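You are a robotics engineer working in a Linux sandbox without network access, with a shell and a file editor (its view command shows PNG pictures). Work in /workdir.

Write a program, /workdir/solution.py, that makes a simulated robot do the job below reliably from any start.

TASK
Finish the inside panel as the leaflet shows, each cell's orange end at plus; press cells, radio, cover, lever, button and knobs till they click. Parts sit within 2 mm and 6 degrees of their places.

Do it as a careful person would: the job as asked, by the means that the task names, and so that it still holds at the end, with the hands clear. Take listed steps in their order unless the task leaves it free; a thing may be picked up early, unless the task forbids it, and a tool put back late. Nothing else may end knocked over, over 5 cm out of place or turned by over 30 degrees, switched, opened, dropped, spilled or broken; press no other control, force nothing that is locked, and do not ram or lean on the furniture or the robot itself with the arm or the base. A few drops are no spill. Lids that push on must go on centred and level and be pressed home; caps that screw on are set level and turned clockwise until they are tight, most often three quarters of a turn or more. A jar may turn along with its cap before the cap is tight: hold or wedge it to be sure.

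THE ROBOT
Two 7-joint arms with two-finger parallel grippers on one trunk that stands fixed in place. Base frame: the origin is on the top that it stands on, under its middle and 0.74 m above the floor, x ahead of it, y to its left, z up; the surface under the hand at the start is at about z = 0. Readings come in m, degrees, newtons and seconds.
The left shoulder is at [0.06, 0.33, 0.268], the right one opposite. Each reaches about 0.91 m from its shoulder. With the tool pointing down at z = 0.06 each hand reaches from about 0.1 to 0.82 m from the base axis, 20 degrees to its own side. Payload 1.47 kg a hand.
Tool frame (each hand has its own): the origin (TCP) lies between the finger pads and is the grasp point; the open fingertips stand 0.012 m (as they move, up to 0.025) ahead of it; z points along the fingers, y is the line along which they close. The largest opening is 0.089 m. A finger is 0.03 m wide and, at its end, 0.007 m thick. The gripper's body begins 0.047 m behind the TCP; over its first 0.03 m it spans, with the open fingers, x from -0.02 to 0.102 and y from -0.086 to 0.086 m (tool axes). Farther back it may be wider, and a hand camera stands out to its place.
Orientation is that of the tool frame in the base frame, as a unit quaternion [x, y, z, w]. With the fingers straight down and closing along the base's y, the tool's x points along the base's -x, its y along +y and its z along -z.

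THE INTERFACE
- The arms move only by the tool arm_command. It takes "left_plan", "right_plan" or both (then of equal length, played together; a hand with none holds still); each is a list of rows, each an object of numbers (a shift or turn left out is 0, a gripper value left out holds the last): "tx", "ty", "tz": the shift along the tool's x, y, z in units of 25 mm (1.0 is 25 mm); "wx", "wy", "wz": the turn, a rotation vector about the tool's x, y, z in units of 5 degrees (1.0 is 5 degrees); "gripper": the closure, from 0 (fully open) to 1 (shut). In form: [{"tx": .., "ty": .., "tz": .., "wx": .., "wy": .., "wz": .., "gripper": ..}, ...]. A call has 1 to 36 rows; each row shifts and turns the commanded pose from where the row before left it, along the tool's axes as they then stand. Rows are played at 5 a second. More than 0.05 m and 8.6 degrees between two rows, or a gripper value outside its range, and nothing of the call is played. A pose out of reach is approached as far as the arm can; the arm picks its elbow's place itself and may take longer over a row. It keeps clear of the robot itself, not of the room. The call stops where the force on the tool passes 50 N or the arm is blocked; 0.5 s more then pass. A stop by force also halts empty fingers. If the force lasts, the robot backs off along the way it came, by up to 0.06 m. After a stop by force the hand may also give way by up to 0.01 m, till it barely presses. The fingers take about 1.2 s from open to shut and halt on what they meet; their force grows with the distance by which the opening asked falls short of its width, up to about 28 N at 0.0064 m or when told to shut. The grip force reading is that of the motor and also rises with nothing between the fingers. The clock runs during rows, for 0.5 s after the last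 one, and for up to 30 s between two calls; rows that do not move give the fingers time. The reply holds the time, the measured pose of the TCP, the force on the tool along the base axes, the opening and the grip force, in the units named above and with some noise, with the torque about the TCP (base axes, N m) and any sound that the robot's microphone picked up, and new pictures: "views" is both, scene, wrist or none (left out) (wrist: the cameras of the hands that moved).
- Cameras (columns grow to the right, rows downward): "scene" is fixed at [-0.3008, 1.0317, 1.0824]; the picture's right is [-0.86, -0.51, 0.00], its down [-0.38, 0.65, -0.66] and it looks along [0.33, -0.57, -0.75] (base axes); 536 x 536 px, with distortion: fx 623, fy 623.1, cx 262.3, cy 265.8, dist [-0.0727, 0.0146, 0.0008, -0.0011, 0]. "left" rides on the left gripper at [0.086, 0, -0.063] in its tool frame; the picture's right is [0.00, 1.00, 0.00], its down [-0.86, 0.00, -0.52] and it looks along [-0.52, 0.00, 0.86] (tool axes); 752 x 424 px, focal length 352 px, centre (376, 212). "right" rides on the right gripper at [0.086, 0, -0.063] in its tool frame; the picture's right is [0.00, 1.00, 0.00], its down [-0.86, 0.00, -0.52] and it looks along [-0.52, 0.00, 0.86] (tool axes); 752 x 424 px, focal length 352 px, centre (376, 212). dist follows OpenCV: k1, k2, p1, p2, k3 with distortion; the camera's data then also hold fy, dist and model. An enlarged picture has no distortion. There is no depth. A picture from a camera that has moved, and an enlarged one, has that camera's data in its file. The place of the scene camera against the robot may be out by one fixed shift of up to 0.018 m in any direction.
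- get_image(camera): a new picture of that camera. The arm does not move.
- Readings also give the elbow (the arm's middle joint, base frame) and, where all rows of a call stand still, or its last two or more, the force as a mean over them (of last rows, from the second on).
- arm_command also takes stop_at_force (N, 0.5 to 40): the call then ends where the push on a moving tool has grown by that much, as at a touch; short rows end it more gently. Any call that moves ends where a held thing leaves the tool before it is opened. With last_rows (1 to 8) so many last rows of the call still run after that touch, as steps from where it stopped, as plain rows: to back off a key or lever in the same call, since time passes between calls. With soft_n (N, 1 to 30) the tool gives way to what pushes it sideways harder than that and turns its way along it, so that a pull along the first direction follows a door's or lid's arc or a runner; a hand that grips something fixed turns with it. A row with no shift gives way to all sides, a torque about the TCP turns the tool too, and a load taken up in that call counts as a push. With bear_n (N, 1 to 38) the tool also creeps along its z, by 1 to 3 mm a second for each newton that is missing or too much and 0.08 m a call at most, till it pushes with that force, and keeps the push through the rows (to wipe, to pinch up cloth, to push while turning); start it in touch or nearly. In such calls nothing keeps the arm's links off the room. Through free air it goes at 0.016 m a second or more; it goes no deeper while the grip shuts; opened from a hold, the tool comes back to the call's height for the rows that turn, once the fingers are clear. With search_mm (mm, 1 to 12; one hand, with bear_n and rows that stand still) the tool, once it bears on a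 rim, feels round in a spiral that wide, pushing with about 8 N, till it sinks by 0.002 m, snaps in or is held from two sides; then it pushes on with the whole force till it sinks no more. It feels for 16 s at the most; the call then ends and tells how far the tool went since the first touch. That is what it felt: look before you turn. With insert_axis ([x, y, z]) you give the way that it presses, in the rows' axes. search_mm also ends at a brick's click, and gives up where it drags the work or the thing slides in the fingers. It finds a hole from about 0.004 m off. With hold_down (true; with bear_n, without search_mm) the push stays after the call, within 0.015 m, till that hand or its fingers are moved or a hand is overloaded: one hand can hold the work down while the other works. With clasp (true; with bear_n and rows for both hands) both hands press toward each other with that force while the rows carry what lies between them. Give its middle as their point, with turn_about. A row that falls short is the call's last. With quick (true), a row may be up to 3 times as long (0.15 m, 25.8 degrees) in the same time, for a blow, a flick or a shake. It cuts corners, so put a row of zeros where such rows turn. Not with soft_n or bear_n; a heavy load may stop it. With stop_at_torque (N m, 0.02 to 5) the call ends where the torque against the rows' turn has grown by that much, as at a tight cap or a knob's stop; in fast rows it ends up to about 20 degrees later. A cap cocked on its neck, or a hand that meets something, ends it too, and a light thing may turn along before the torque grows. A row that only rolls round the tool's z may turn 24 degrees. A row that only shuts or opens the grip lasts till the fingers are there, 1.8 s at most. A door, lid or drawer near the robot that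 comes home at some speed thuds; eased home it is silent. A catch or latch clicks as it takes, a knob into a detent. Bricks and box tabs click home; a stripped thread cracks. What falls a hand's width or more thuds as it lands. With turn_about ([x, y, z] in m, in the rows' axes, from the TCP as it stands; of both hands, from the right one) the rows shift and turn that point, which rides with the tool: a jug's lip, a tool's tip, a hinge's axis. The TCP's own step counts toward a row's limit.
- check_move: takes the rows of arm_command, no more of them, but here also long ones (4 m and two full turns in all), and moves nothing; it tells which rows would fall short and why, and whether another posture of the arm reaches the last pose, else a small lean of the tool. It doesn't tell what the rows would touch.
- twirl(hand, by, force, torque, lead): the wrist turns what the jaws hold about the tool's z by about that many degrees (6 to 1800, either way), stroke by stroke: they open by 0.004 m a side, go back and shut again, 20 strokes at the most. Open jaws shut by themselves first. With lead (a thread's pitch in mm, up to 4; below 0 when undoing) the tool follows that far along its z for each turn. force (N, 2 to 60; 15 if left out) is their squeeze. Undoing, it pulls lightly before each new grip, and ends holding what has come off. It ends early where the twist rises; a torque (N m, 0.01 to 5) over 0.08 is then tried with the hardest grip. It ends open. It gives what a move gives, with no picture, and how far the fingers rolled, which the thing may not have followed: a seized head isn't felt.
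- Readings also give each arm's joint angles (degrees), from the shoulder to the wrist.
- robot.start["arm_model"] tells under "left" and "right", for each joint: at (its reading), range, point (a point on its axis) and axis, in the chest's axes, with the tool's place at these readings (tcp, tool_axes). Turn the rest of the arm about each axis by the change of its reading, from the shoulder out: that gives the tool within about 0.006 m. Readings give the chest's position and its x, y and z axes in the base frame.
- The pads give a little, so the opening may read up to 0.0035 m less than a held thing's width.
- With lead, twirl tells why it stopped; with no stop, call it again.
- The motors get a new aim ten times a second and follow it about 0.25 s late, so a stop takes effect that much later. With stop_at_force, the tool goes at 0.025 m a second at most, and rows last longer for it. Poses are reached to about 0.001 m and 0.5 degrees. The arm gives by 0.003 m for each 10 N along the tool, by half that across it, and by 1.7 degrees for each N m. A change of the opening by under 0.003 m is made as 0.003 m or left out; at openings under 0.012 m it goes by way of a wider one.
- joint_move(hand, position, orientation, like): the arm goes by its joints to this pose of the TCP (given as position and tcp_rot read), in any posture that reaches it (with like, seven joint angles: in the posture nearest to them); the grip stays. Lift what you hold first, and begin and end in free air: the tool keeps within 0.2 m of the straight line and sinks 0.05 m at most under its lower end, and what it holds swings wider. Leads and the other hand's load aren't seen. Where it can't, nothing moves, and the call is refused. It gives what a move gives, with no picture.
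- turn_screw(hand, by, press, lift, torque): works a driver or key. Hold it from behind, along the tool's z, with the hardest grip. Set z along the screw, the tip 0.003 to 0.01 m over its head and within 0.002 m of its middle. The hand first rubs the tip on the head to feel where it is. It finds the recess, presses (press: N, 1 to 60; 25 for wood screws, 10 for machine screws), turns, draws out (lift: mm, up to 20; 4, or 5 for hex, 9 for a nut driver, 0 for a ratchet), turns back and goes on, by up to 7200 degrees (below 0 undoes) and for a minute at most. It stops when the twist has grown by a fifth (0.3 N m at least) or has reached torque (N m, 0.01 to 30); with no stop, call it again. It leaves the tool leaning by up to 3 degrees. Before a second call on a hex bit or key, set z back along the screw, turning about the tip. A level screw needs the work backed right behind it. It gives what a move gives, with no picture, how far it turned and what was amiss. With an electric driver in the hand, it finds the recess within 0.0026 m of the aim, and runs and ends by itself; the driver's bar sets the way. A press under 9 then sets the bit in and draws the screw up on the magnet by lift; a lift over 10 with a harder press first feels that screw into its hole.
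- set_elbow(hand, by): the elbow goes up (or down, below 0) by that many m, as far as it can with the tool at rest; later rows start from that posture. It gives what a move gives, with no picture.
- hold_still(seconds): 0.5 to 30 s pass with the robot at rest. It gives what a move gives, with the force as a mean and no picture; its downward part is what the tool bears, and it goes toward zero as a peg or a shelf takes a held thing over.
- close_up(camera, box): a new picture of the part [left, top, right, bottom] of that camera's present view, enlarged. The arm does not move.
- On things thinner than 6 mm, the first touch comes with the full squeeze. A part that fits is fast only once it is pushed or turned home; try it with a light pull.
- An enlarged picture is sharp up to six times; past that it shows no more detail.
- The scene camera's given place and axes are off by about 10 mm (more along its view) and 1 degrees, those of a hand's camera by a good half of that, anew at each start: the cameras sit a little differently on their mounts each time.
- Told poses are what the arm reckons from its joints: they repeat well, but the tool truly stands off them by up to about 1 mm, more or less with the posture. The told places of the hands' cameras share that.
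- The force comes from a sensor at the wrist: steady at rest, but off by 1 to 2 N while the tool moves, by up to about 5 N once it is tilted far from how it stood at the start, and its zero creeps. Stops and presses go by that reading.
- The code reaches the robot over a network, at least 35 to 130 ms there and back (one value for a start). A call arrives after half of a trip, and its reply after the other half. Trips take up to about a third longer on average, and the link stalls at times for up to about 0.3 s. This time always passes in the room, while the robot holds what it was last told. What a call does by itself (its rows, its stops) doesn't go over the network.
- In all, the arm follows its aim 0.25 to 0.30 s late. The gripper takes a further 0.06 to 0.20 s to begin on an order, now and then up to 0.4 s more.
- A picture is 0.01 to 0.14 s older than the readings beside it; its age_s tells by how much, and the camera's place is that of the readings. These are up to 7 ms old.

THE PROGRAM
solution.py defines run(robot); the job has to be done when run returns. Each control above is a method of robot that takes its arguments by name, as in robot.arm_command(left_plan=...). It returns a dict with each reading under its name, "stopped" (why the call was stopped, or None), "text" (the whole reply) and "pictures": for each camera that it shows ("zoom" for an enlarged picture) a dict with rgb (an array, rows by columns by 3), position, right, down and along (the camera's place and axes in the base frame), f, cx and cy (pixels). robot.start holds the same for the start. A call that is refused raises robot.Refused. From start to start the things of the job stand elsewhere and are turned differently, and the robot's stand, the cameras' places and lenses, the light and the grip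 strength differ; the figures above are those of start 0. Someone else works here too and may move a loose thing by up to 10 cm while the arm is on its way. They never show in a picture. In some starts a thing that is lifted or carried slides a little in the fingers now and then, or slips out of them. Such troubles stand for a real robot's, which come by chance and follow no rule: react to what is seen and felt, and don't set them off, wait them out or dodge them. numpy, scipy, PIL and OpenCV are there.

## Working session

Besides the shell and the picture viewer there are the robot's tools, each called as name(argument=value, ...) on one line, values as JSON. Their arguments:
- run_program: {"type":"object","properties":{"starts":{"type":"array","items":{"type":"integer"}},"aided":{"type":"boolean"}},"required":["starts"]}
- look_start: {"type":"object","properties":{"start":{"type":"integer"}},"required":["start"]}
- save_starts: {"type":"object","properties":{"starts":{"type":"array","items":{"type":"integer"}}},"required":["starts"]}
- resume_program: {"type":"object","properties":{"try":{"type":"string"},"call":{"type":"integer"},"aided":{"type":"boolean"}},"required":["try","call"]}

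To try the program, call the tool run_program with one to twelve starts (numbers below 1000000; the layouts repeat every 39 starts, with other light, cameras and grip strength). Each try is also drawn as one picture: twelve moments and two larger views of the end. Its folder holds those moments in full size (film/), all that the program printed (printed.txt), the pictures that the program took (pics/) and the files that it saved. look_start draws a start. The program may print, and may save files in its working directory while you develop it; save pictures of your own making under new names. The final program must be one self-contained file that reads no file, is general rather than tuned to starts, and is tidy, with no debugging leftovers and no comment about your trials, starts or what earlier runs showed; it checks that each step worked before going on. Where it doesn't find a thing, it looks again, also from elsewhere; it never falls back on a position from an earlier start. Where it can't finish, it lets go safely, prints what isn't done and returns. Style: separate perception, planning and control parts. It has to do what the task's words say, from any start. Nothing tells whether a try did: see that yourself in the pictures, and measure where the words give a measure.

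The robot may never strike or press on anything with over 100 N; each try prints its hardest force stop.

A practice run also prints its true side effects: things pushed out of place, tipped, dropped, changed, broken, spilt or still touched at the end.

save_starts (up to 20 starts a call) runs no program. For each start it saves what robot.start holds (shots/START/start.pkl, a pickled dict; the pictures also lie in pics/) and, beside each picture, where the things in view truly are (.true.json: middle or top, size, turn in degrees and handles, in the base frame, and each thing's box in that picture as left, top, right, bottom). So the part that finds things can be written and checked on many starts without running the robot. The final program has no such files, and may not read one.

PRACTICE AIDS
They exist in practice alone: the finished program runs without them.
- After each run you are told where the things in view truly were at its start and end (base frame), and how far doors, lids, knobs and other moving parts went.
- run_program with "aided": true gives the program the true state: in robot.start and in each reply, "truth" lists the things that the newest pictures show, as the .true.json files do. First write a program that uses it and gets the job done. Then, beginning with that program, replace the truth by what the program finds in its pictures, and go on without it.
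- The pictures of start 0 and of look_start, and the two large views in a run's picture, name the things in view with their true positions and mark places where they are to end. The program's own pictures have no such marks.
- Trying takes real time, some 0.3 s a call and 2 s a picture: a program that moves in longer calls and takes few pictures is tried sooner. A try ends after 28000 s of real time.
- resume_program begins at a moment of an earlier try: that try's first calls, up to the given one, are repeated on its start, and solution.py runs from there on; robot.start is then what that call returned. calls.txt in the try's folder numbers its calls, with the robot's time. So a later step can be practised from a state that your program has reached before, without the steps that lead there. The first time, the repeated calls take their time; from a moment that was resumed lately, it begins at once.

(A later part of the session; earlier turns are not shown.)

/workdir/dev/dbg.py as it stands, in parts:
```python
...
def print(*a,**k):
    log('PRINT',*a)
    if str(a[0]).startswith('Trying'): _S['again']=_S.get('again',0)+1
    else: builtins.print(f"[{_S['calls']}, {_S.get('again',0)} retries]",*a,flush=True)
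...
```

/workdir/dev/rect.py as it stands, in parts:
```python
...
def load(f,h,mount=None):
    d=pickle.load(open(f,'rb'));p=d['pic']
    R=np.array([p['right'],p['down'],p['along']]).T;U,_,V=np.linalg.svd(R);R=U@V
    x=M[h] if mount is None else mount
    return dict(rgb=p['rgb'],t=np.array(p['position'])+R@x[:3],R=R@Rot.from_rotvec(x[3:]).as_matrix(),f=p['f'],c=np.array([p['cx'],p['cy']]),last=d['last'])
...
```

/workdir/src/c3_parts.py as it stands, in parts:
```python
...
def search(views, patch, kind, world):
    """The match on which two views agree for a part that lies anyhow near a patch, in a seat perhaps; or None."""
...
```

View /workdir/runs/034_start238/film.png

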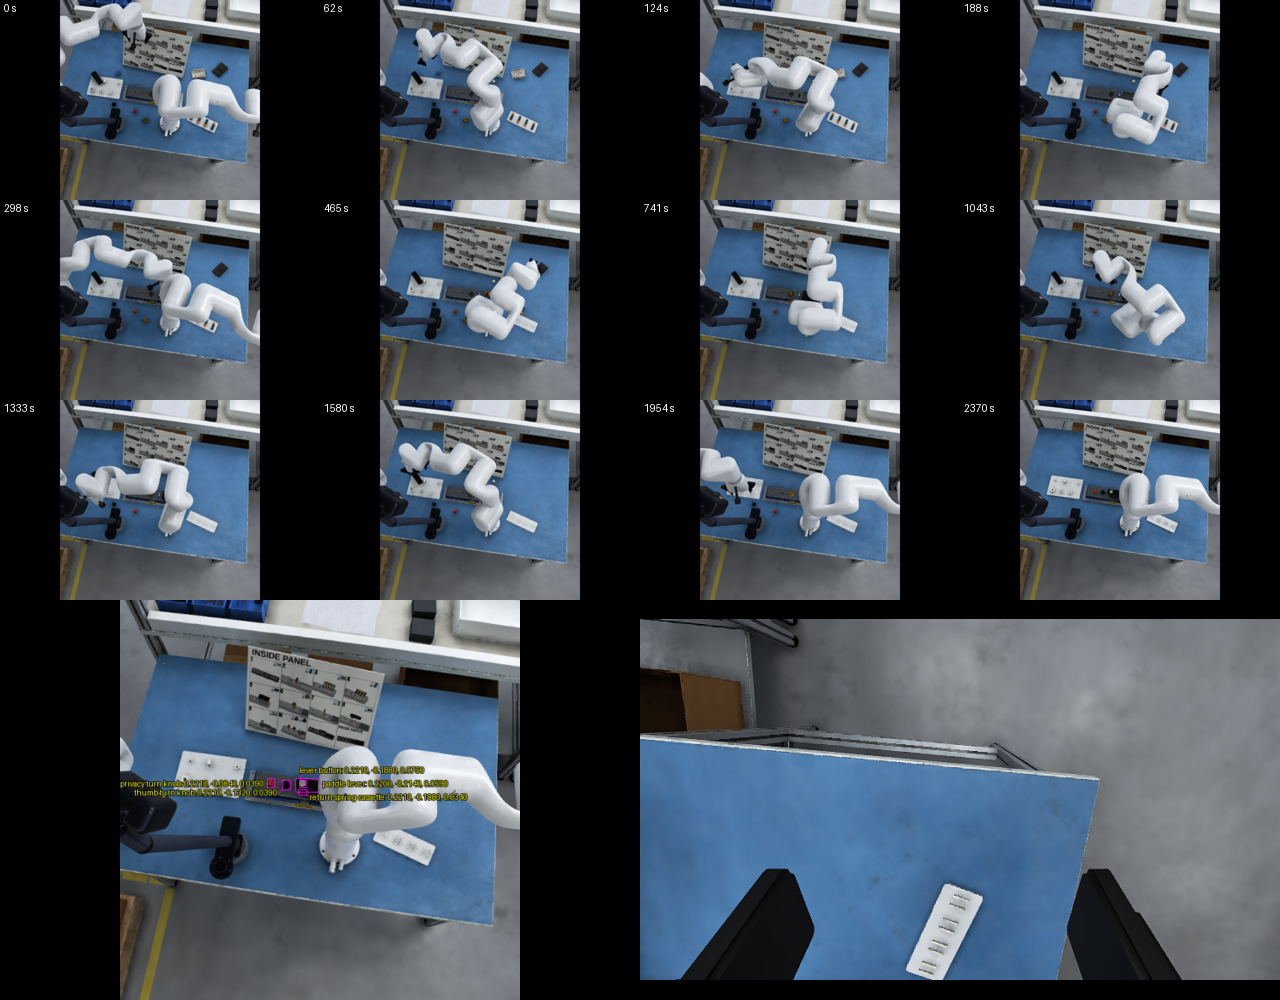

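```bash
cd /workdir && cat > dev/pocket.py <<'E'
# usage: pocket.py 'runs/034*' : per run the aim close-ups of radio, 4th cell, cover, cassette
import sys,glob,json,re,cv2,numpy as np
rows=[]
for d in sorted(glob.glob(sys.argv[1])):
    fs=sorted(glob.glob(d+'/pics/*.json'))
    items=[(int(re.search(r'/(\d+)_',f.split('pics')[1]).group(1)),f.split('_')[-1][:-5],f) for f in fs]
    items.sort()
    aims=[]
    for a,b in zip(items,items[1:]):
        if b[1]=='zoom' and a[1] in('left','right') and b[0]==a[0]+1:
            j=json.load(open(a[2]))
            if j['position'][2]<0.2: aims.append((a[2],b[2],j))
    print(d,len(aims))
    rows.append((d,aims))
import pickle; pickle.dump(rows,open('/tmp/aims.pkl','wb'))
E
python3 dev/pocket.py 'runs/034*'
```

```text
runs/034_start235 13
runs/034_start237 13
runs/034_start238 14
runs/034_start240 13
runs/034_start241 13
runs/034_start242 14
runs/034_start243 13
runs/034_start244 13
runs/034_start246 13
runs/034_start248 14
runs/034_start250 13
runs/034_start251 14
```

```bash
cd /workdir && cat > /tmp/t.py <<'E'
import pickle,cv2,numpy as np,sys
rows=pickle.load(open('/tmp/aims.pkl','rb'))
tiles=[]
for d,aims in rows:
    ks=[5,6] if not d.endswith('242') else [6,7]
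    for k in ks:
        im=cv2.imread(aims[k][1].replace('.json','.png'))
        im=cv2.resize(im,(376,212),interpolation=cv2.INTER_AREA)
        im=(255*(im/255.)**0.7).astype(np.uint8)
        cv2.putText(im,d[-3:]+' #%d'%k,(4,16),0,0.55,(0,255,255),2)
        tiles.append(im)
out=np.vstack([np.hstack(tiles[i:i+4]) for i in range(0,len(tiles),4)])
cv2.imwrite('dev/m1.png',out)
E
python3 /tmp/t.py
```

```text
(no output)
```

View /workdir/dev/m1.png

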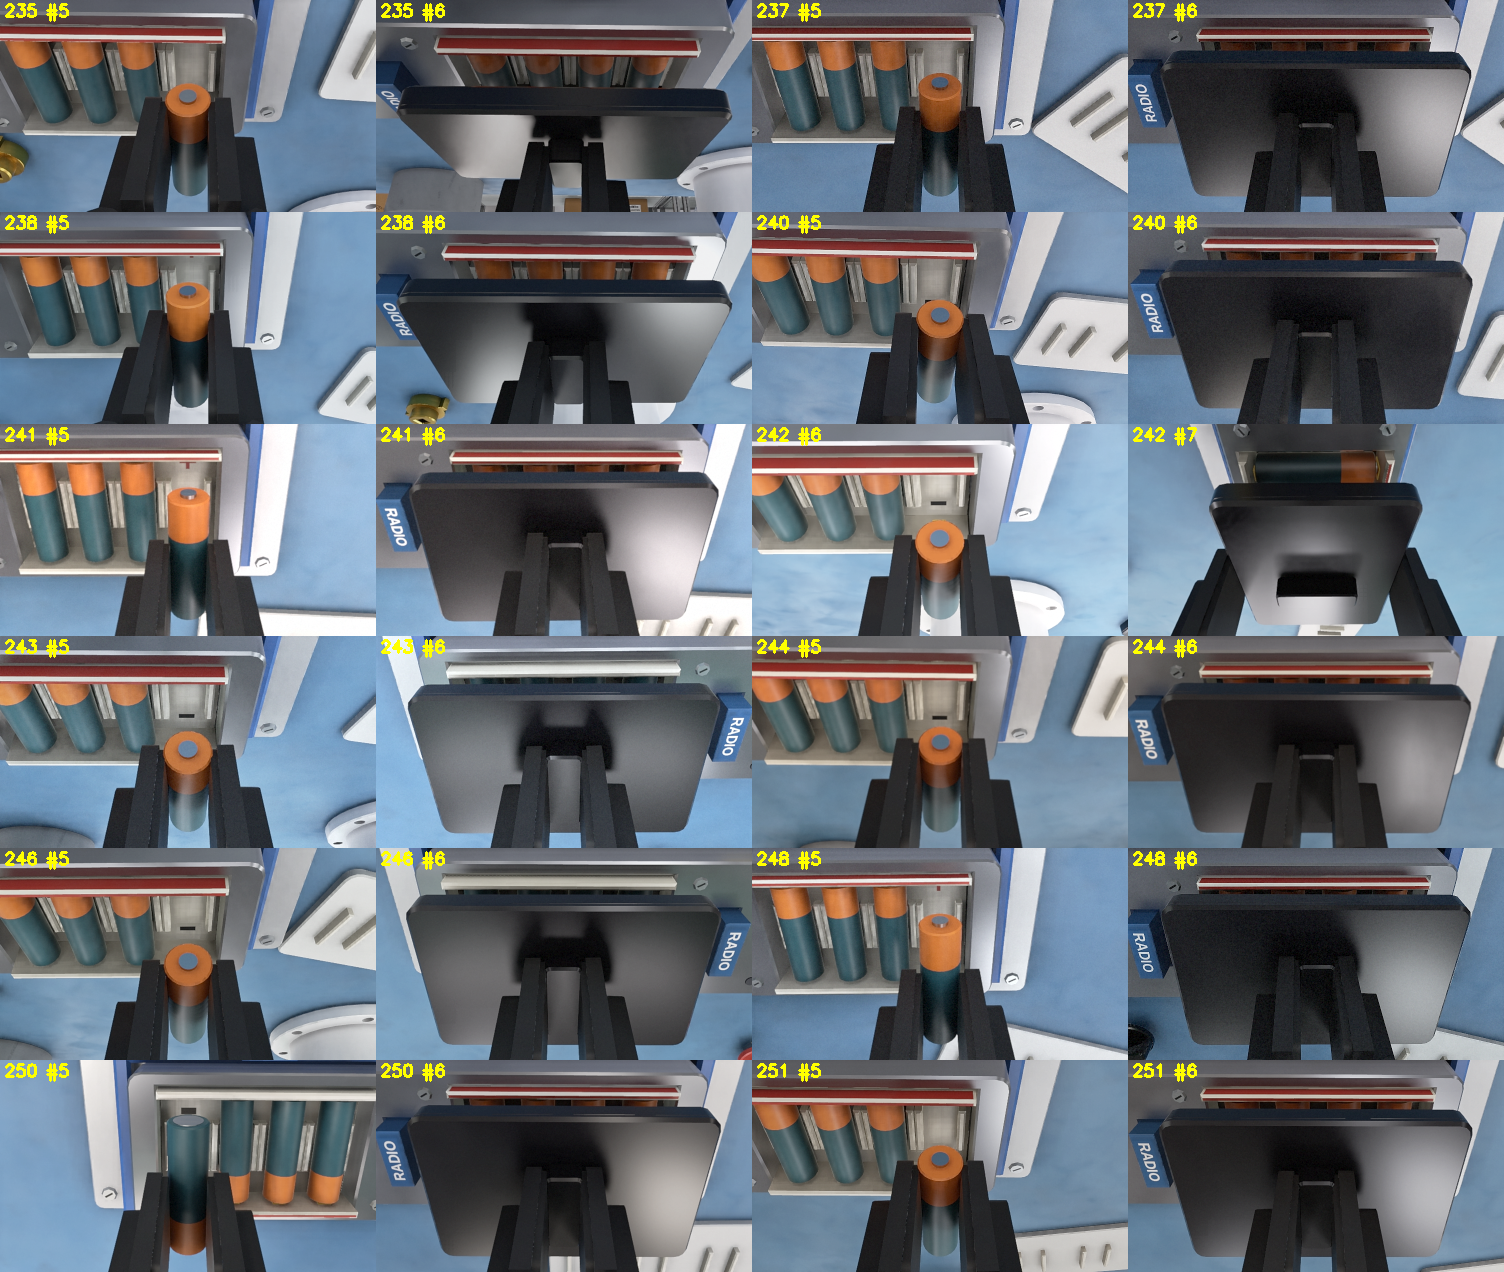

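```bash
cd /workdir; ls dev | tr '\n' ' '
```

```text
ba.py base.py build.sh cache_furn39.pkl cache_furn43.pkl cache_furn45.pkl cache_furn47.pkl cache_furn50.pkl cache_furn57.pkl cache_furn61.pkl cache_furn64.pkl cache_furn69.pkl cases.pkl dbg.py e1.py e2.py e3.py e4.py e5.py e6.py ed.py final_a.py fit_button.pkl fit_carrier.pkl fit_cass.pkl fit_cell.pkl fit_cover.pkl fit_housing.pkl fit_lever.pkl fit_radio.pkl fit_red.pkl fit_spindle.pkl fit_thumb.pkl kin.py lay0.png lay20.png layouts.py leaf_all.png leafrect.py lg.sh lib.py m1.png m2.png mj.py mkcases.py mont.py mount0.pkl mounts.pkl o0.txt o1.txt ortho.py p1.txt p2.txt param.py pocket.py rect.py slips.py slips2.py t1.py t_arm.py t_arm2.py t_btn.py t_btn2.py t_cal.py t_carry.py t_case.py t_col.py t_col2.py t_col3.py t_col4.py t_fine.py t_fing.py t_furn.py t_guess.py t_low.py t_p3.py t_p4.py t_pale.py t_patch.py t_plan.py t_press.py t_press2.py t_ref.py t_ref2.py t_rest.py t_route.py t_route2.py t_s2.py t_s3.py t_search.py t_self.py t_self2.py truth.py x0.py x1.py x2.py x3.py x4.py x5.py 
```

run_program(starts=[252,254,255,256,257,259,260,261,262,263,264,265])

```text
start 252: the program ran to its end; ended at 2388 s after 408 calls; force stops 0; side effects: none; picture: runs/035_start252/film.png
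truly, at the start (base frame, m): cell carrier middle [0.318, -0.137, 0.011], turned -20.0 degrees; return spring cassette middle [0.074, 0.215, 0.009], turned -134.0 degrees; lever spindle middle [0.101, 0.593, 0.025], turned -93.0 degrees; radio module middle [0.3, -0.003, 0.005], turned 114.0 degrees; alkaline cell middle [0.103, 0.021, 0.012], turned -87.0 degrees; alkaline cell middle [0.106, -0.027, 0.012], turned 93.0 degrees; alkaline cell middle [0.109, -0.075, 0.012], turned 93.0 degrees; alkaline cell middle [0.112, -0.123, 0.012], turned -87.0 degrees; paddle lever middle [0.162, 0.694, 0.01], turned 163.0 degrees; lever button middle [0.407, 0.539, 0.007], turned 170.0 degrees; thumb turn knob middle [0.387, 0.382, 0.013], turned 77.0 degrees; privacy turn knob middle [0.141, 0.214, 0.013], turned -149.0 degrees; inside panel leaflet middle [0.547, 0.16, 0.133], turned -92.0 degrees; inside panel housing middle [0.22, 0.2, 0.022], turned -90.0 degrees; lever parts board middle [0.133, 0.516, 0.013], turned -93.0 degrees; cell board middle [0.108, -0.052, 0.005], turned -87.0 degrees
truly, at the end (base frame, m): cell carrier middle [0.318, -0.137, 0.011], turned -20.0 degrees; return spring cassette middle [0.074, 0.215, 0.009], turned -134.0 degrees; lever spindle middle [0.101, 0.593, 0.025], turned -93.0 degrees; radio module middle [0.221, 0.11, 0.025], turned 4.0 degrees; alkaline cell middle [0.103, 0.021, 0.012], turned -87.0 degrees; alkaline cell middle [0.106, -0.027, 0.012], turned 93.0 degrees; alkaline cell middle [0.109, -0.075, 0.012], turned 93.0 degrees; alkaline cell middle [0.112, -0.123, 0.012], turned -87.0 degrees; paddle lever middle [0.162, 0.694, 0.01], turned 163.0 degrees; lever button middle [0.407, 0.539, 0.007], turned 170.0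 degrees; thumb turn knob middle [0.387, 0.382, 0.013], turned 77.0 degrees; privacy turn knob middle [0.141, 0.214, 0.013], turned -149.0 degrees
Trying again: the radio slipped out of the fingers.
Trying again: the radio is not where it was.
Stopped, as the radio is nowhere to be seen. Not fitted: radio, carrier, cell, cover, cassette, spindle, lever, button, privacy knob, thumb knob.

start 254: the program ran to its end; ended at 1038 s after 499 calls; force stops 0; side effects: none; picture: runs/035_start254/film.png
truly, at the start (base frame, m): cell carrier middle [0.42, -0.236, 0.011], turned -73.0 degrees; return spring cassette middle [0.417, -0.049, 0.009], turned -20.0 degrees; lever spindle middle [0.268, 0.344, 0.025], turned -97.0 degrees; radio module middle [0.174, -0.119, 0.005], turned -24.0 degrees; alkaline cell middle [0.204, -0.276, 0.012], turned -72.0 degrees; alkaline cell middle [0.219, -0.322, 0.012], turned 108.0 degrees; alkaline cell middle [0.234, -0.367, 0.012], turned 108.0 degrees; alkaline cell middle [0.249, -0.413, 0.012], turned -72.0 degrees; cell cover middle [0.263, -0.543, 0.009], turned 167.0 degrees; paddle lever middle [0.324, 0.458, 0.01], turned 136.0 degrees; lever button middle [0.369, 0.02, 0.007], turned -165.0 degrees; thumb turn knob middle [0.328, 0.241, 0.018], turned -149.0 degrees; privacy turn knob middle [0.336, 0.175, 0.018], turned 11.0 degrees; inside panel leaflet middle [0.598, -0.057, 0.133], turned -90.0 degrees; inside panel housing middle [0.27, -0.05, 0.022], turned -90.0 degrees; cell board middle [0.226, -0.345, 0.005], turned -72.0 degrees
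truly, at the end (base frame, m): return spring cassette middle [0.27, -0.038, 0.034], turned 90.0 degrees; cell cover middle [0.27, -0.16, 0.044], turned -90.0 degrees; paddle lever middle [0.271, -0.064, 0.059], turned -90.0 degrees; lever button middle [0.27, -0.038, 0.075], turned 150.0 degrees; thumb turn knob middle [0.27, 0.018, 0.039], turned -90.0 degrees; privacy turn knob middle [0.27, 0.066, 0.039], turned 90.0 degrees
Trying again: the cell slipped out of the fingers.
Trying again: the lever slipped out of the fingers.
Trying again: the thumb knob slipped out of the fingers.
All parts are fitted.

start 255: the program ran to its end; ended at 830 s after 418 calls; force stops 0; side effects: none; picture: runs/035_start255/film.png
truly, at the start (base frame, m): cell carrier middle [0.411, -0.22, 0.011], turned -78.0 degrees; return spring cassette middle [0.369, -0.048, 0.009], turned -14.0 degrees; lever spindle middle [0.275, 0.477, 0.025], turned -93.0 degrees; radio module middle [0.397, 0.174, 0.005], turned 150.0 degrees; alkaline cell middle [0.191, -0.175, 0.012], turned -72.0 degrees; alkaline cell middle [0.206, -0.221, 0.012], turned 108.0 degrees; alkaline cell middle [0.221, -0.266, 0.012], turned 108.0 degrees; alkaline cell middle [0.236, -0.312, 0.012], turned -72.0 degrees; cell cover middle [0.493, -0.346, 0.009], turned 59.0 degrees; paddle lever middle [0.15, 0.492, 0.01], turned 159.0 degrees; lever button middle [0.176, 0.117, 0.007], turned 46.0 degrees; privacy turn knob middle [0.359, 0.44, 0.018], turned -82.0 degrees; inside panel leaflet middle [0.56, 0.076, 0.133], turned -94.0 degrees; inside panel housing middle [0.27, 0.05, 0.022], turned -90.0 degrees; lever parts board middle [0.306, 0.401, 0.013], turned -93.0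 degrees; cell board middle [0.213, -0.243, 0.005], turned -72.0 degrees
truly, at the end (base frame, m): return spring cassette middle [0.271, 0.063, 0.034], turned 90.0 degrees; radio module middle [0.271, 0.011, 0.033], turned 90.0 degrees; cell cover middle [0.271, -0.059, 0.044], turned 90.0 degrees; paddle lever middle [0.271, 0.037, 0.059], turned -89.0 degrees; lever button middle [0.27, 0.063, 0.075], turned 136.0 degrees; thumb turn knob middle [0.27, 0.119, 0.039], turned 90.0 degrees; privacy turn knob middle [0.27, 0.167, 0.039], turned 90.0 degrees
All parts are fitted.

start 256: the program ran to its end; ended at 874 s after 446 calls; force stops 0; side effects: none; picture: runs/035_start256/film.png
truly, at the start (base frame, m): cell carrier middle [0.324, -0.261, 0.011], turned -125.0 degrees; return spring cassette middle [-0.018, 0.136, 0.009], turned -120.0 degrees; lever spindle middle [0.243, 0.207, 0.025], turned -100.0 degrees; radio module middle [0.294, -0.051, 0.005], turned 13.0 degrees; alkaline cell middle [0.22, -0.476, 0.012], turned -116.0 degrees; alkaline cell middle [0.199, -0.519, 0.012], turned 64.0 degrees; alkaline cell middle [0.178, -0.562, 0.012], turned 64.0 degrees; alkaline cell middle [0.156, -0.605, 0.012], turned -116.0 degrees; cell cover middle [0.351, -0.587, 0.009], turned 52.0 degrees; paddle lever middle [0.287, 0.074, 0.015], turned 46.0 degrees; lever button middle [0.495, -0.005, 0.007], turned 8.0 degrees; thumb turn knob middle [0.111, -0.189, 0.013], turned -15.0 degrees; privacy turn knob middle [0.046, 0.14, 0.013], turned -104.0 degrees; inside panel leaflet middle [0.498, -0.271, 0.133], turned -90.0 degrees; cell board middle [0.188, -0.541, 0.005], turned -116.0 degrees; inside panel housing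 middle [0.22, -0.2, 0.022], turned -90.0 degrees
truly, at the end (base frame, m): return spring cassette middle [0.22, -0.188, 0.034], turned -90.0 degrees; radio module middle [0.22, -0.24, 0.033], turned -90.0 degrees; cell cover middle [0.221, -0.31, 0.044], turned 90.0 degrees; paddle lever middle [0.22, -0.214, 0.059], turned -90.0 degrees; lever button middle [0.22, -0.188, 0.075], turned -1.0 degrees; thumb turn knob middle [0.22, -0.132, 0.039], turned 90.0 degrees; privacy turn knob middle [0.22, -0.084, 0.039], turned 90.0 degrees
Trying again: the fingers missed the cover.
All parts are fitted.

start 257: the program ran to its end; ended at 795 s after 426 calls; force stops 0; side effects: none; picture: runs/035_start257/film.png
truly, at the start (base frame, m): cell carrier middle [0.335, -0.335, 0.011], turned -29.0 degrees; return spring cassette middle [0.341, 0.086, 0.009], turned -87.0 degrees; radio module middle [0.368, -0.229, 0.005], turned -48.0 degrees; alkaline cell middle [0.201, -0.3, 0.012], turned -83.0 degrees; alkaline cell middle [0.207, -0.348, 0.012], turned 97.0 degrees; alkaline cell middle [0.213, -0.396, 0.012], turned 97.0 degrees; alkaline cell middle [0.219, -0.443, 0.012], turned -83.0 degrees; cell cover middle [0.393, -0.123, 0.009], turned 180.0 degrees; paddle lever middle [0.105, 0.003, 0.01], turned -120.0 degrees; lever button middle [0.48, 0.263, 0.007], turned -29.0 degrees; thumb turn knob middle [0.349, 0.332, 0.018], turned 142.0 degrees; privacy turn knob middle [0.145, 0.231, 0.013], turned 36.0 degrees; inside panel leaflet middle [0.574, -0.108, 0.133], turned -91.0 degrees; inside panel housing middle [0.27, -0.05, 0.022], turned -90.0 degrees; cell board middle [0.21, -0.373, 0.005], turned -83.0 degrees
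truly, at the end (base frame, m): return spring cassette middle [0.27, -0.038, 0.034], turned -90.0 degrees; radio module middle [0.27, -0.09, 0.033], turned -89.0 degrees; cell cover middle [0.27, -0.16, 0.044], turned -90.0 degrees; paddle lever middle [0.27, -0.064, 0.059], turned -90.0 degrees; lever button middle [0.27, -0.038, 0.075], turned -75.0 degrees; thumb turn knob middle [0.27, 0.018, 0.039], turned 89.0 degrees; privacy turn knob middle [0.27, 0.066, 0.039], turned 91.0 degrees
All parts are fitted.

start 259: the program ran to its end; ended at 1765 s after 413 calls; force stops 0; side effects: none; picture: runs/035_start259/film.png
truly, at the start (base frame, m): cell carrier middle [0.216, -0.36, 0.011], turned -22.0 degrees; return spring cassette middle [0.482, 0.506, 0.009], turned -119.0 degrees; lever spindle middle [0.27, 0.54, 0.025], turned -90.0 degrees; radio module middle [0.374, 0.068, 0.005], turned 46.0 degrees; alkaline cell middle [0.183, -0.099, 0.012], turned -97.0 degrees; alkaline cell middle [0.177, -0.147, 0.012], turned 83.0 degrees; alkaline cell middle [0.171, -0.195, 0.012], turned 83.0 degrees; alkaline cell middle [0.165, -0.242, 0.012], turned -97.0 degrees; cell cover middle [0.455, -0.096, 0.009], turned -161.0 degrees; paddle lever middle [0.142, 0.577, 0.01], turned -11.0 degrees; lever button middle [0.122, 0.208, 0.007], turned -22.0 degrees; thumb turn knob middle [0.334, 0.498, 0.016], turned -133.0 degrees; privacy turn knob middle [0.36, 0.162, 0.013], turned 83.0 degrees; inside panel leaflet middle [0.558, 0.232, 0.133], turned -76.0 degrees; inside panel housing middle [0.27, 0.15, 0.022], turned -90.0 degrees; lever parts board middle [0.304, 0.464, 0.013], turned -90.0 degrees
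truly, at the end (base frame, m): cell carrier middle [0.216, -0.36, 0.011], turned -22.0 degrees; return spring cassette middle [0.482, 0.506, 0.009], turned -119.0 degrees; lever spindle middle [0.27, 0.54, 0.025], turned -90.0 degrees; radio module middle [0.374, 0.068, 0.005], turned 46.0 degrees; alkaline cell middle [0.183, -0.099, 0.012], turned -97.0 degrees; alkaline cell middle [0.177, -0.147, 0.012], turned 83.0 degrees; alkaline cell middle [0.171, -0.195, 0.012], turned 83.0 degrees; alkaline cell middle [0.165, -0.242, 0.012], turned -97.0 degrees; cell cover middle [0.455, -0.096, 0.009], turned -161.0 degrees; lever button middle [0.122, 0.208, 0.007], turned -22.0 degrees; thumb turn knob middle [0.334, 0.498, 0.016], turned -133.0 degrees; privacy turn knob middle [0.36, 0.162, 0.013], turned 83.0 degrees
Trying again: the radio lies a little otherwise than it seemed.
Trying again: the radio lies a little otherwise than it seemed.
Trying again: the fingers missed the radio.
Trying again: the fingers missed the radio.
Trying again: the radio lies a little otherwise than it seemed.
Trying again: the radio lies a little otherwise than it seemed.
Trying again: the fingers missed the radio.
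Trying again: the fingers missed the radio.
Trying again: the fingers missed the radio.
Trying again: the fingers missed the radio.
Trying again: the fingers missed the radio.
Trying again: the radio is not where it was.
Trying again: the fingers missed the radio.
Stopped, as the radio is nowhere to be seen. Not fitted: radio, carrier, cell, cover, cassette, spindle, lever, button, privacy knob, thumb knob.

start 260: the program ran to its end; ended at 829 s after 427 calls; force stops 0; side effects: none; picture: runs/035_start260/film.png
truly, at the start (base frame, m): cell carrier middle [0.4, -0.032, 0.011], turned -13.0 degrees; return spring cassette middle [0.151, 0.03, 0.009], turned 11.0 degrees; radio module middle [0.38, 0.075, 0.005], turned 174.0 degrees; alkaline cell middle [0.212, -0.204, 0.012], turned -96.0 degrees; alkaline cell middle [0.207, -0.252, 0.012], turned 84.0 degrees; alkaline cell middle [0.202, -0.299, 0.012], turned 84.0 degrees; alkaline cell middle [0.197, -0.347, 0.012], turned -96.0 degrees; cell cover middle [0.379, -0.214, 0.009], turned 149.0 degrees; paddle lever middle [0.356, 0.285, 0.013], turned -53.0 degrees; thumb turn knob middle [0.475, 0.315, 0.013], turned -125.0 degrees; privacy turn knob middle [0.41, 0.143, 0.013], turned -146.0 degrees; inside panel leaflet middle [0.572, 0.06, 0.133], turned -91.0 degrees; inside panel housing middle [0.27, 0.05, 0.022], turned -90.0 degrees; lever parts board middle [0.308, 0.391, 0.013], turned -109.0 degrees; cell board middle [0.204, -0.277, 0.005], turned -96.0 degrees
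truly, at the end (base frame, m): return spring cassette middle [0.27, 0.062, 0.034], turned 90.0 degrees; radio module middle [0.271, 0.01, 0.033], turned -90.0 degrees; cell cover middle [0.271, -0.06, 0.044], turned -90.0 degrees; paddle lever middle [0.27, 0.036, 0.059], turned -90.0 degrees; lever button middle [0.27, 0.062, 0.075], turned -45.0 degrees; thumb turn knob middle [0.27, 0.118, 0.039], turned 90.0 degrees; privacy turn knob middle [0.27, 0.166, 0.039], turned -90.0 degrees
All parts are fitted.

start 261: the program ran to its end; ended at 870 s after 437 calls; force stops 0; side effects: none; picture: runs/035_start261/film.png
truly, at the start (base frame, m): cell carrier middle [0.365, -0.19, 0.011], turned 67.0 degrees; return spring cassette middle [0.355, 0.013, 0.009], turned 27.0 degrees; lever spindle middle [0.188, 0.414, 0.025], turned -85.0 degrees; radio module middle [0.375, -0.095, 0.005], turned -177.0 degrees; alkaline cell middle [0.23, -0.229, 0.012], turned -95.0 degrees; alkaline cell middle [0.226, -0.277, 0.012], turned 85.0 degrees; alkaline cell middle [0.222, -0.325, 0.012], turned 85.0 degrees; cell cover middle [0.464, -0.335, 0.009], turned -76.0 degrees; paddle lever middle [0.291, 0.483, 0.011], turned 88.0 degrees; lever button middle [0.314, -0.071, 0.007], turned 17.0 degrees; thumb turn knob middle [0.381, 0.271, 0.013], turned -129.0 degrees; privacy turn knob middle [0.221, 0.35, 0.018], turned -170.0 degrees; inside panel leaflet middle [0.532, 0.004, 0.133], turned -92.0 degrees; lever parts board middle [0.23, 0.342, 0.013], turned -85.0 degrees; inside panel housing middle [0.22, 0.0, 0.022], turned -90.0 degrees; cell board middle [0.224, -0.302, 0.005], turned -95.0 degrees
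truly, at the end (base frame, m): return spring cassette middle [0.22, 0.012, 0.034], turned 90.0 degrees; radio module middle [0.22, -0.04, 0.033], turned 90.0 degrees; cell cover middle [0.22, -0.11, 0.044], turned -90.0 degrees; paddle lever middle [0.22, -0.014, 0.059], turned -90.0 degrees; lever button middle [0.22, 0.012, 0.075], turned -30.0 degrees; thumb turn knob middle [0.22, 0.068, 0.039], turned 90.0 degrees; privacy turn knob middle [0.22, 0.116, 0.039], turned -90.0 degrees
Trying again: the cell slipped out of the fingers.
All parts are fitted.

start 262: the program ran to its end; ended at 810 s after 424 calls; force stops 0; side effects: none; picture: runs/035_start262/film.png
truly, at the start (base frame, m): cell carrier middle [0.366, -0.217, 0.011], turned 106.0 degrees; return spring cassette middle [0.387, -0.003, 0.009], turned 119.0 degrees; lever spindle middle [0.263, 0.345, 0.025], turned -89.0 degrees; radio module middle [0.388, -0.095, 0.005], turned -43.0 degrees; alkaline cell middle [0.173, -0.294, 0.012], turned -72.0 degrees; alkaline cell middle [0.188, -0.34, 0.012], turned 108.0 degrees; alkaline cell middle [0.203, -0.385, 0.012], turned 108.0 degrees; alkaline cell middle [0.218, -0.431, 0.012], turned -72.0 degrees; cell cover middle [0.433, -0.495, 0.009], turned -146.0 degrees; paddle lever middle [0.13, 0.026, 0.01], turned 91.0 degrees; lever button middle [0.338, 0.432, 0.007], turned -39.0 degrees; thumb turn knob middle [0.435, 0.197, 0.013], turned 49.0 degrees; inside panel leaflet middle [0.573, -0.154, 0.133], turned -90.0 degrees; inside panel housing middle [0.27, -0.05, 0.022], turned -90.0 degrees; cell board middle [0.196, -0.363, 0.005], turned -72.0 degrees; foam block middle [0.87, -0.36, 0.13]
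truly, at the end (base frame, m): return spring cassette middle [0.27, -0.038, 0.034], turned -90.0 degrees; radio module middle [0.27, -0.09, 0.033], turned -90.0 degrees; cell cover middle [0.27, -0.16, 0.044], turned 90.0 degrees; paddle lever middle [0.27, -0.064, 0.059], turned -90.0 degrees; lever button middle [0.27, -0.038, 0.075], turned 45.0 degrees; thumb turn knob middle [0.27, 0.018, 0.039], turned -90.0 degrees; privacy turn knob middle [0.27, 0.066, 0.039], turned 90.0 degrees
Trying again: the fingers missed the radio.
All parts are fitted.

start 263: the program ran to its end; ended at 887 s after 438 calls; force stops 0; side effects: none; picture: runs/035_start263/film.png
truly, at the start (base frame, m): cell carrier middle [0.396, -0.061, 0.011], turned 13.0 degrees; return spring cassette middle [0.411, 0.081, 0.009], turned -54.0 degrees; radio module middle [0.142, 0.198, 0.005], turned 62.0 degrees; alkaline cell middle [0.177, -0.086, 0.012], turned -72.0 degrees; alkaline cell middle [0.192, -0.131, 0.012], turned 108.0 degrees; alkaline cell middle [0.207, -0.177, 0.012], turned 108.0 degrees; alkaline cell middle [0.222, -0.223, 0.012], turned -72.0 degrees; cell cover middle [0.541, -0.201, 0.009], turned -177.0 degrees; paddle lever middle [0.397, 0.224, 0.01], turned -160.0 degrees; lever button middle [0.522, 0.497, 0.007], turned 122.0 degrees; thumb turn knob middle [0.314, 0.427, 0.018], turned 102.0 degrees; inside panel leaflet middle [0.591, 0.122, 0.133], turned -83.0 degrees; inside panel housing middle [0.27, 0.15, 0.022], turned -90.0 degrees; lever parts board middle [0.284, 0.46, 0.013], turned -94.0 degrees; cell board middle [0.2, -0.155, 0.005], turned -72.0 degrees
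truly, at the end (base frame, m): return spring cassette middle [0.27, 0.162, 0.034], turned 90.0 degrees; radio module middle [0.27, 0.11, 0.033], turned 90.0 degrees; cell cover middle [0.27, 0.04, 0.044], turned 90.0 degrees; paddle lever middle [0.271, 0.136, 0.059], turned -90.0 degrees; lever button middle [0.27, 0.162, 0.075], turned -180.0 degrees; thumb turn knob middle [0.27, 0.218, 0.039], turned -90.0 degrees; privacy turn knob middle [0.27, 0.266, 0.039], turned -89.0 degrees
Trying again: the fingers missed the button.
All parts are fitted.

start 264: the program ran to its end; ended at 1172 s after 505 calls; force stops 0; side effects: none; picture: runs/035_start264/film.png
truly, at the start (base frame, m): cell carrier middle [0.376, -0.306, 0.011], turned 156.0 degrees; return spring cassette middle [0.213, 0.193, 0.009], turned 63.0 degrees; lever spindle middle [0.351, 0.257, 0.025], turned -91.0 degrees; radio module middle [0.383, -0.125, 0.005], turned 94.0 degrees; alkaline cell middle [0.27, -0.401, 0.012], turned -106.0 degrees; alkaline cell middle [0.256, -0.447, 0.012], turned 74.0 degrees; alkaline cell middle [0.243, -0.493, 0.012], turned 74.0 degrees; alkaline cell middle [0.23, -0.539, 0.012], turned -106.0 degrees; cell cover middle [0.415, -0.526, 0.009], turned -35.0 degrees; paddle lever middle [0.048, 0.217, 0.01], turned -143.0 degrees; lever button middle [0.365, 0.012, 0.007], turned 116.0 degrees; thumb turn knob middle [0.106, -0.136, 0.013], turned -178.0 degrees; privacy turn knob middle [0.184, -0.123, 0.012], turned -90.0 degrees; inside panel leaflet middle [0.582, -0.168, 0.133], turned -89.0 degrees; inside panel housing middle [0.27, -0.15, 0.022], turned -90.0 degrees; lever parts board middle [0.385, 0.181,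 0.013], turned -91.0 degrees
truly, at the end (base frame, m): return spring cassette middle [0.27, -0.138, 0.034], turned -89.0 degrees; lever spindle middle [0.27, -0.138, 0.04], turned 1.0 degrees; radio module middle [0.27, -0.19, 0.033], turned -90.0 degrees; cell cover middle [0.27, -0.26, 0.044], turned 90.0 degrees; paddle lever middle [0.048, 0.217, 0.01], turned -143.0 degrees; lever button middle [0.365, 0.012, 0.007], turned 116.0 degrees; thumb turn knob middle [0.106, -0.136, 0.013], turned -178.0 degrees; privacy turn knob middle [0.184, -0.123, 0.012], turned -90.0 degrees
Trying again: the radio has moved in the fingers.
Trying again: the radio jammed in its socket.
Trying again: the radio has moved in the fingers.
Trying again: the cover has moved in the fingers.
Trying again: the robot refused joint_move: it found no way there; nothing moved.
Trying again: the robot refused joint_move: it found no way there; nothing moved.
Trying again: the robot refused joint_move: it found no way there; nothing moved.
Trying again: the robot refused joint_move: it found no way there; nothing moved.
Trying again: the robot refused joint_move: it found no way there; nothing moved.
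Stopped, as no way was found to take the lever. Not fitted: lever, button, privacy knob, thumb knob.

start 265: the program ran to its end; ended at 878 s after 442 calls; force stops 1, the hardest at 50 N; side effects: none; picture: runs/035_start265/film.png
truly, at the start (base frame, m): cell carrier middle [0.335, -0.43, 0.011], turned 5.0 degrees; return spring cassette middle [0.375, 0.135, 0.009], turned 55.0 degrees; lever spindle middle [0.201, 0.189, 0.025], turned -93.0 degrees; radio module middle [0.36, -0.207, 0.005], turned 4.0 degrees; alkaline cell middle [0.128, -0.437, 0.012], turned -103.0 degrees; alkaline cell middle [0.117, -0.484, 0.012], turned 77.0 degrees; alkaline cell middle [0.106, -0.531, 0.012], turned 77.0 degrees; alkaline cell middle [0.095, -0.577, 0.012], turned -103.0 degrees; cell cover middle [0.43, -0.58, 0.009], turned -117.0 degrees; paddle lever middle [0.28, 0.11, 0.02], turned 164.0 degrees; lever button middle [0.334, -0.057, 0.007], turned -94.0 degrees; thumb turn knob middle [0.069, 0.194, 0.013], turned 146.0 degrees; privacy turn knob middle [0.065, -0.069, 0.013], turned -69.0 degrees; inside panel leaflet middle [0.519, -0.277, 0.133], turned -84.0 degrees; inside panel housing middle [0.22, -0.2, 0.022], turned -90.0 degrees; lever parts board middle [0.232, 0.112, 0.013], turned -93.0 degrees
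truly, at the end (base frame, m): return spring cassette middle [0.22, -0.188, 0.034], turned 90.0 degrees; paddle lever middle [0.219, -0.214, 0.059], turned -90.0 degrees; lever button middle [0.22, -0.188, 0.075], turned 120.0 degrees; thumb turn knob middle [0.22, -0.132, 0.039], turned 90.0 degrees; privacy turn knob middle [0.22, -0.084, 0.039], turned -90.0 degrees
All parts are fitted.
```

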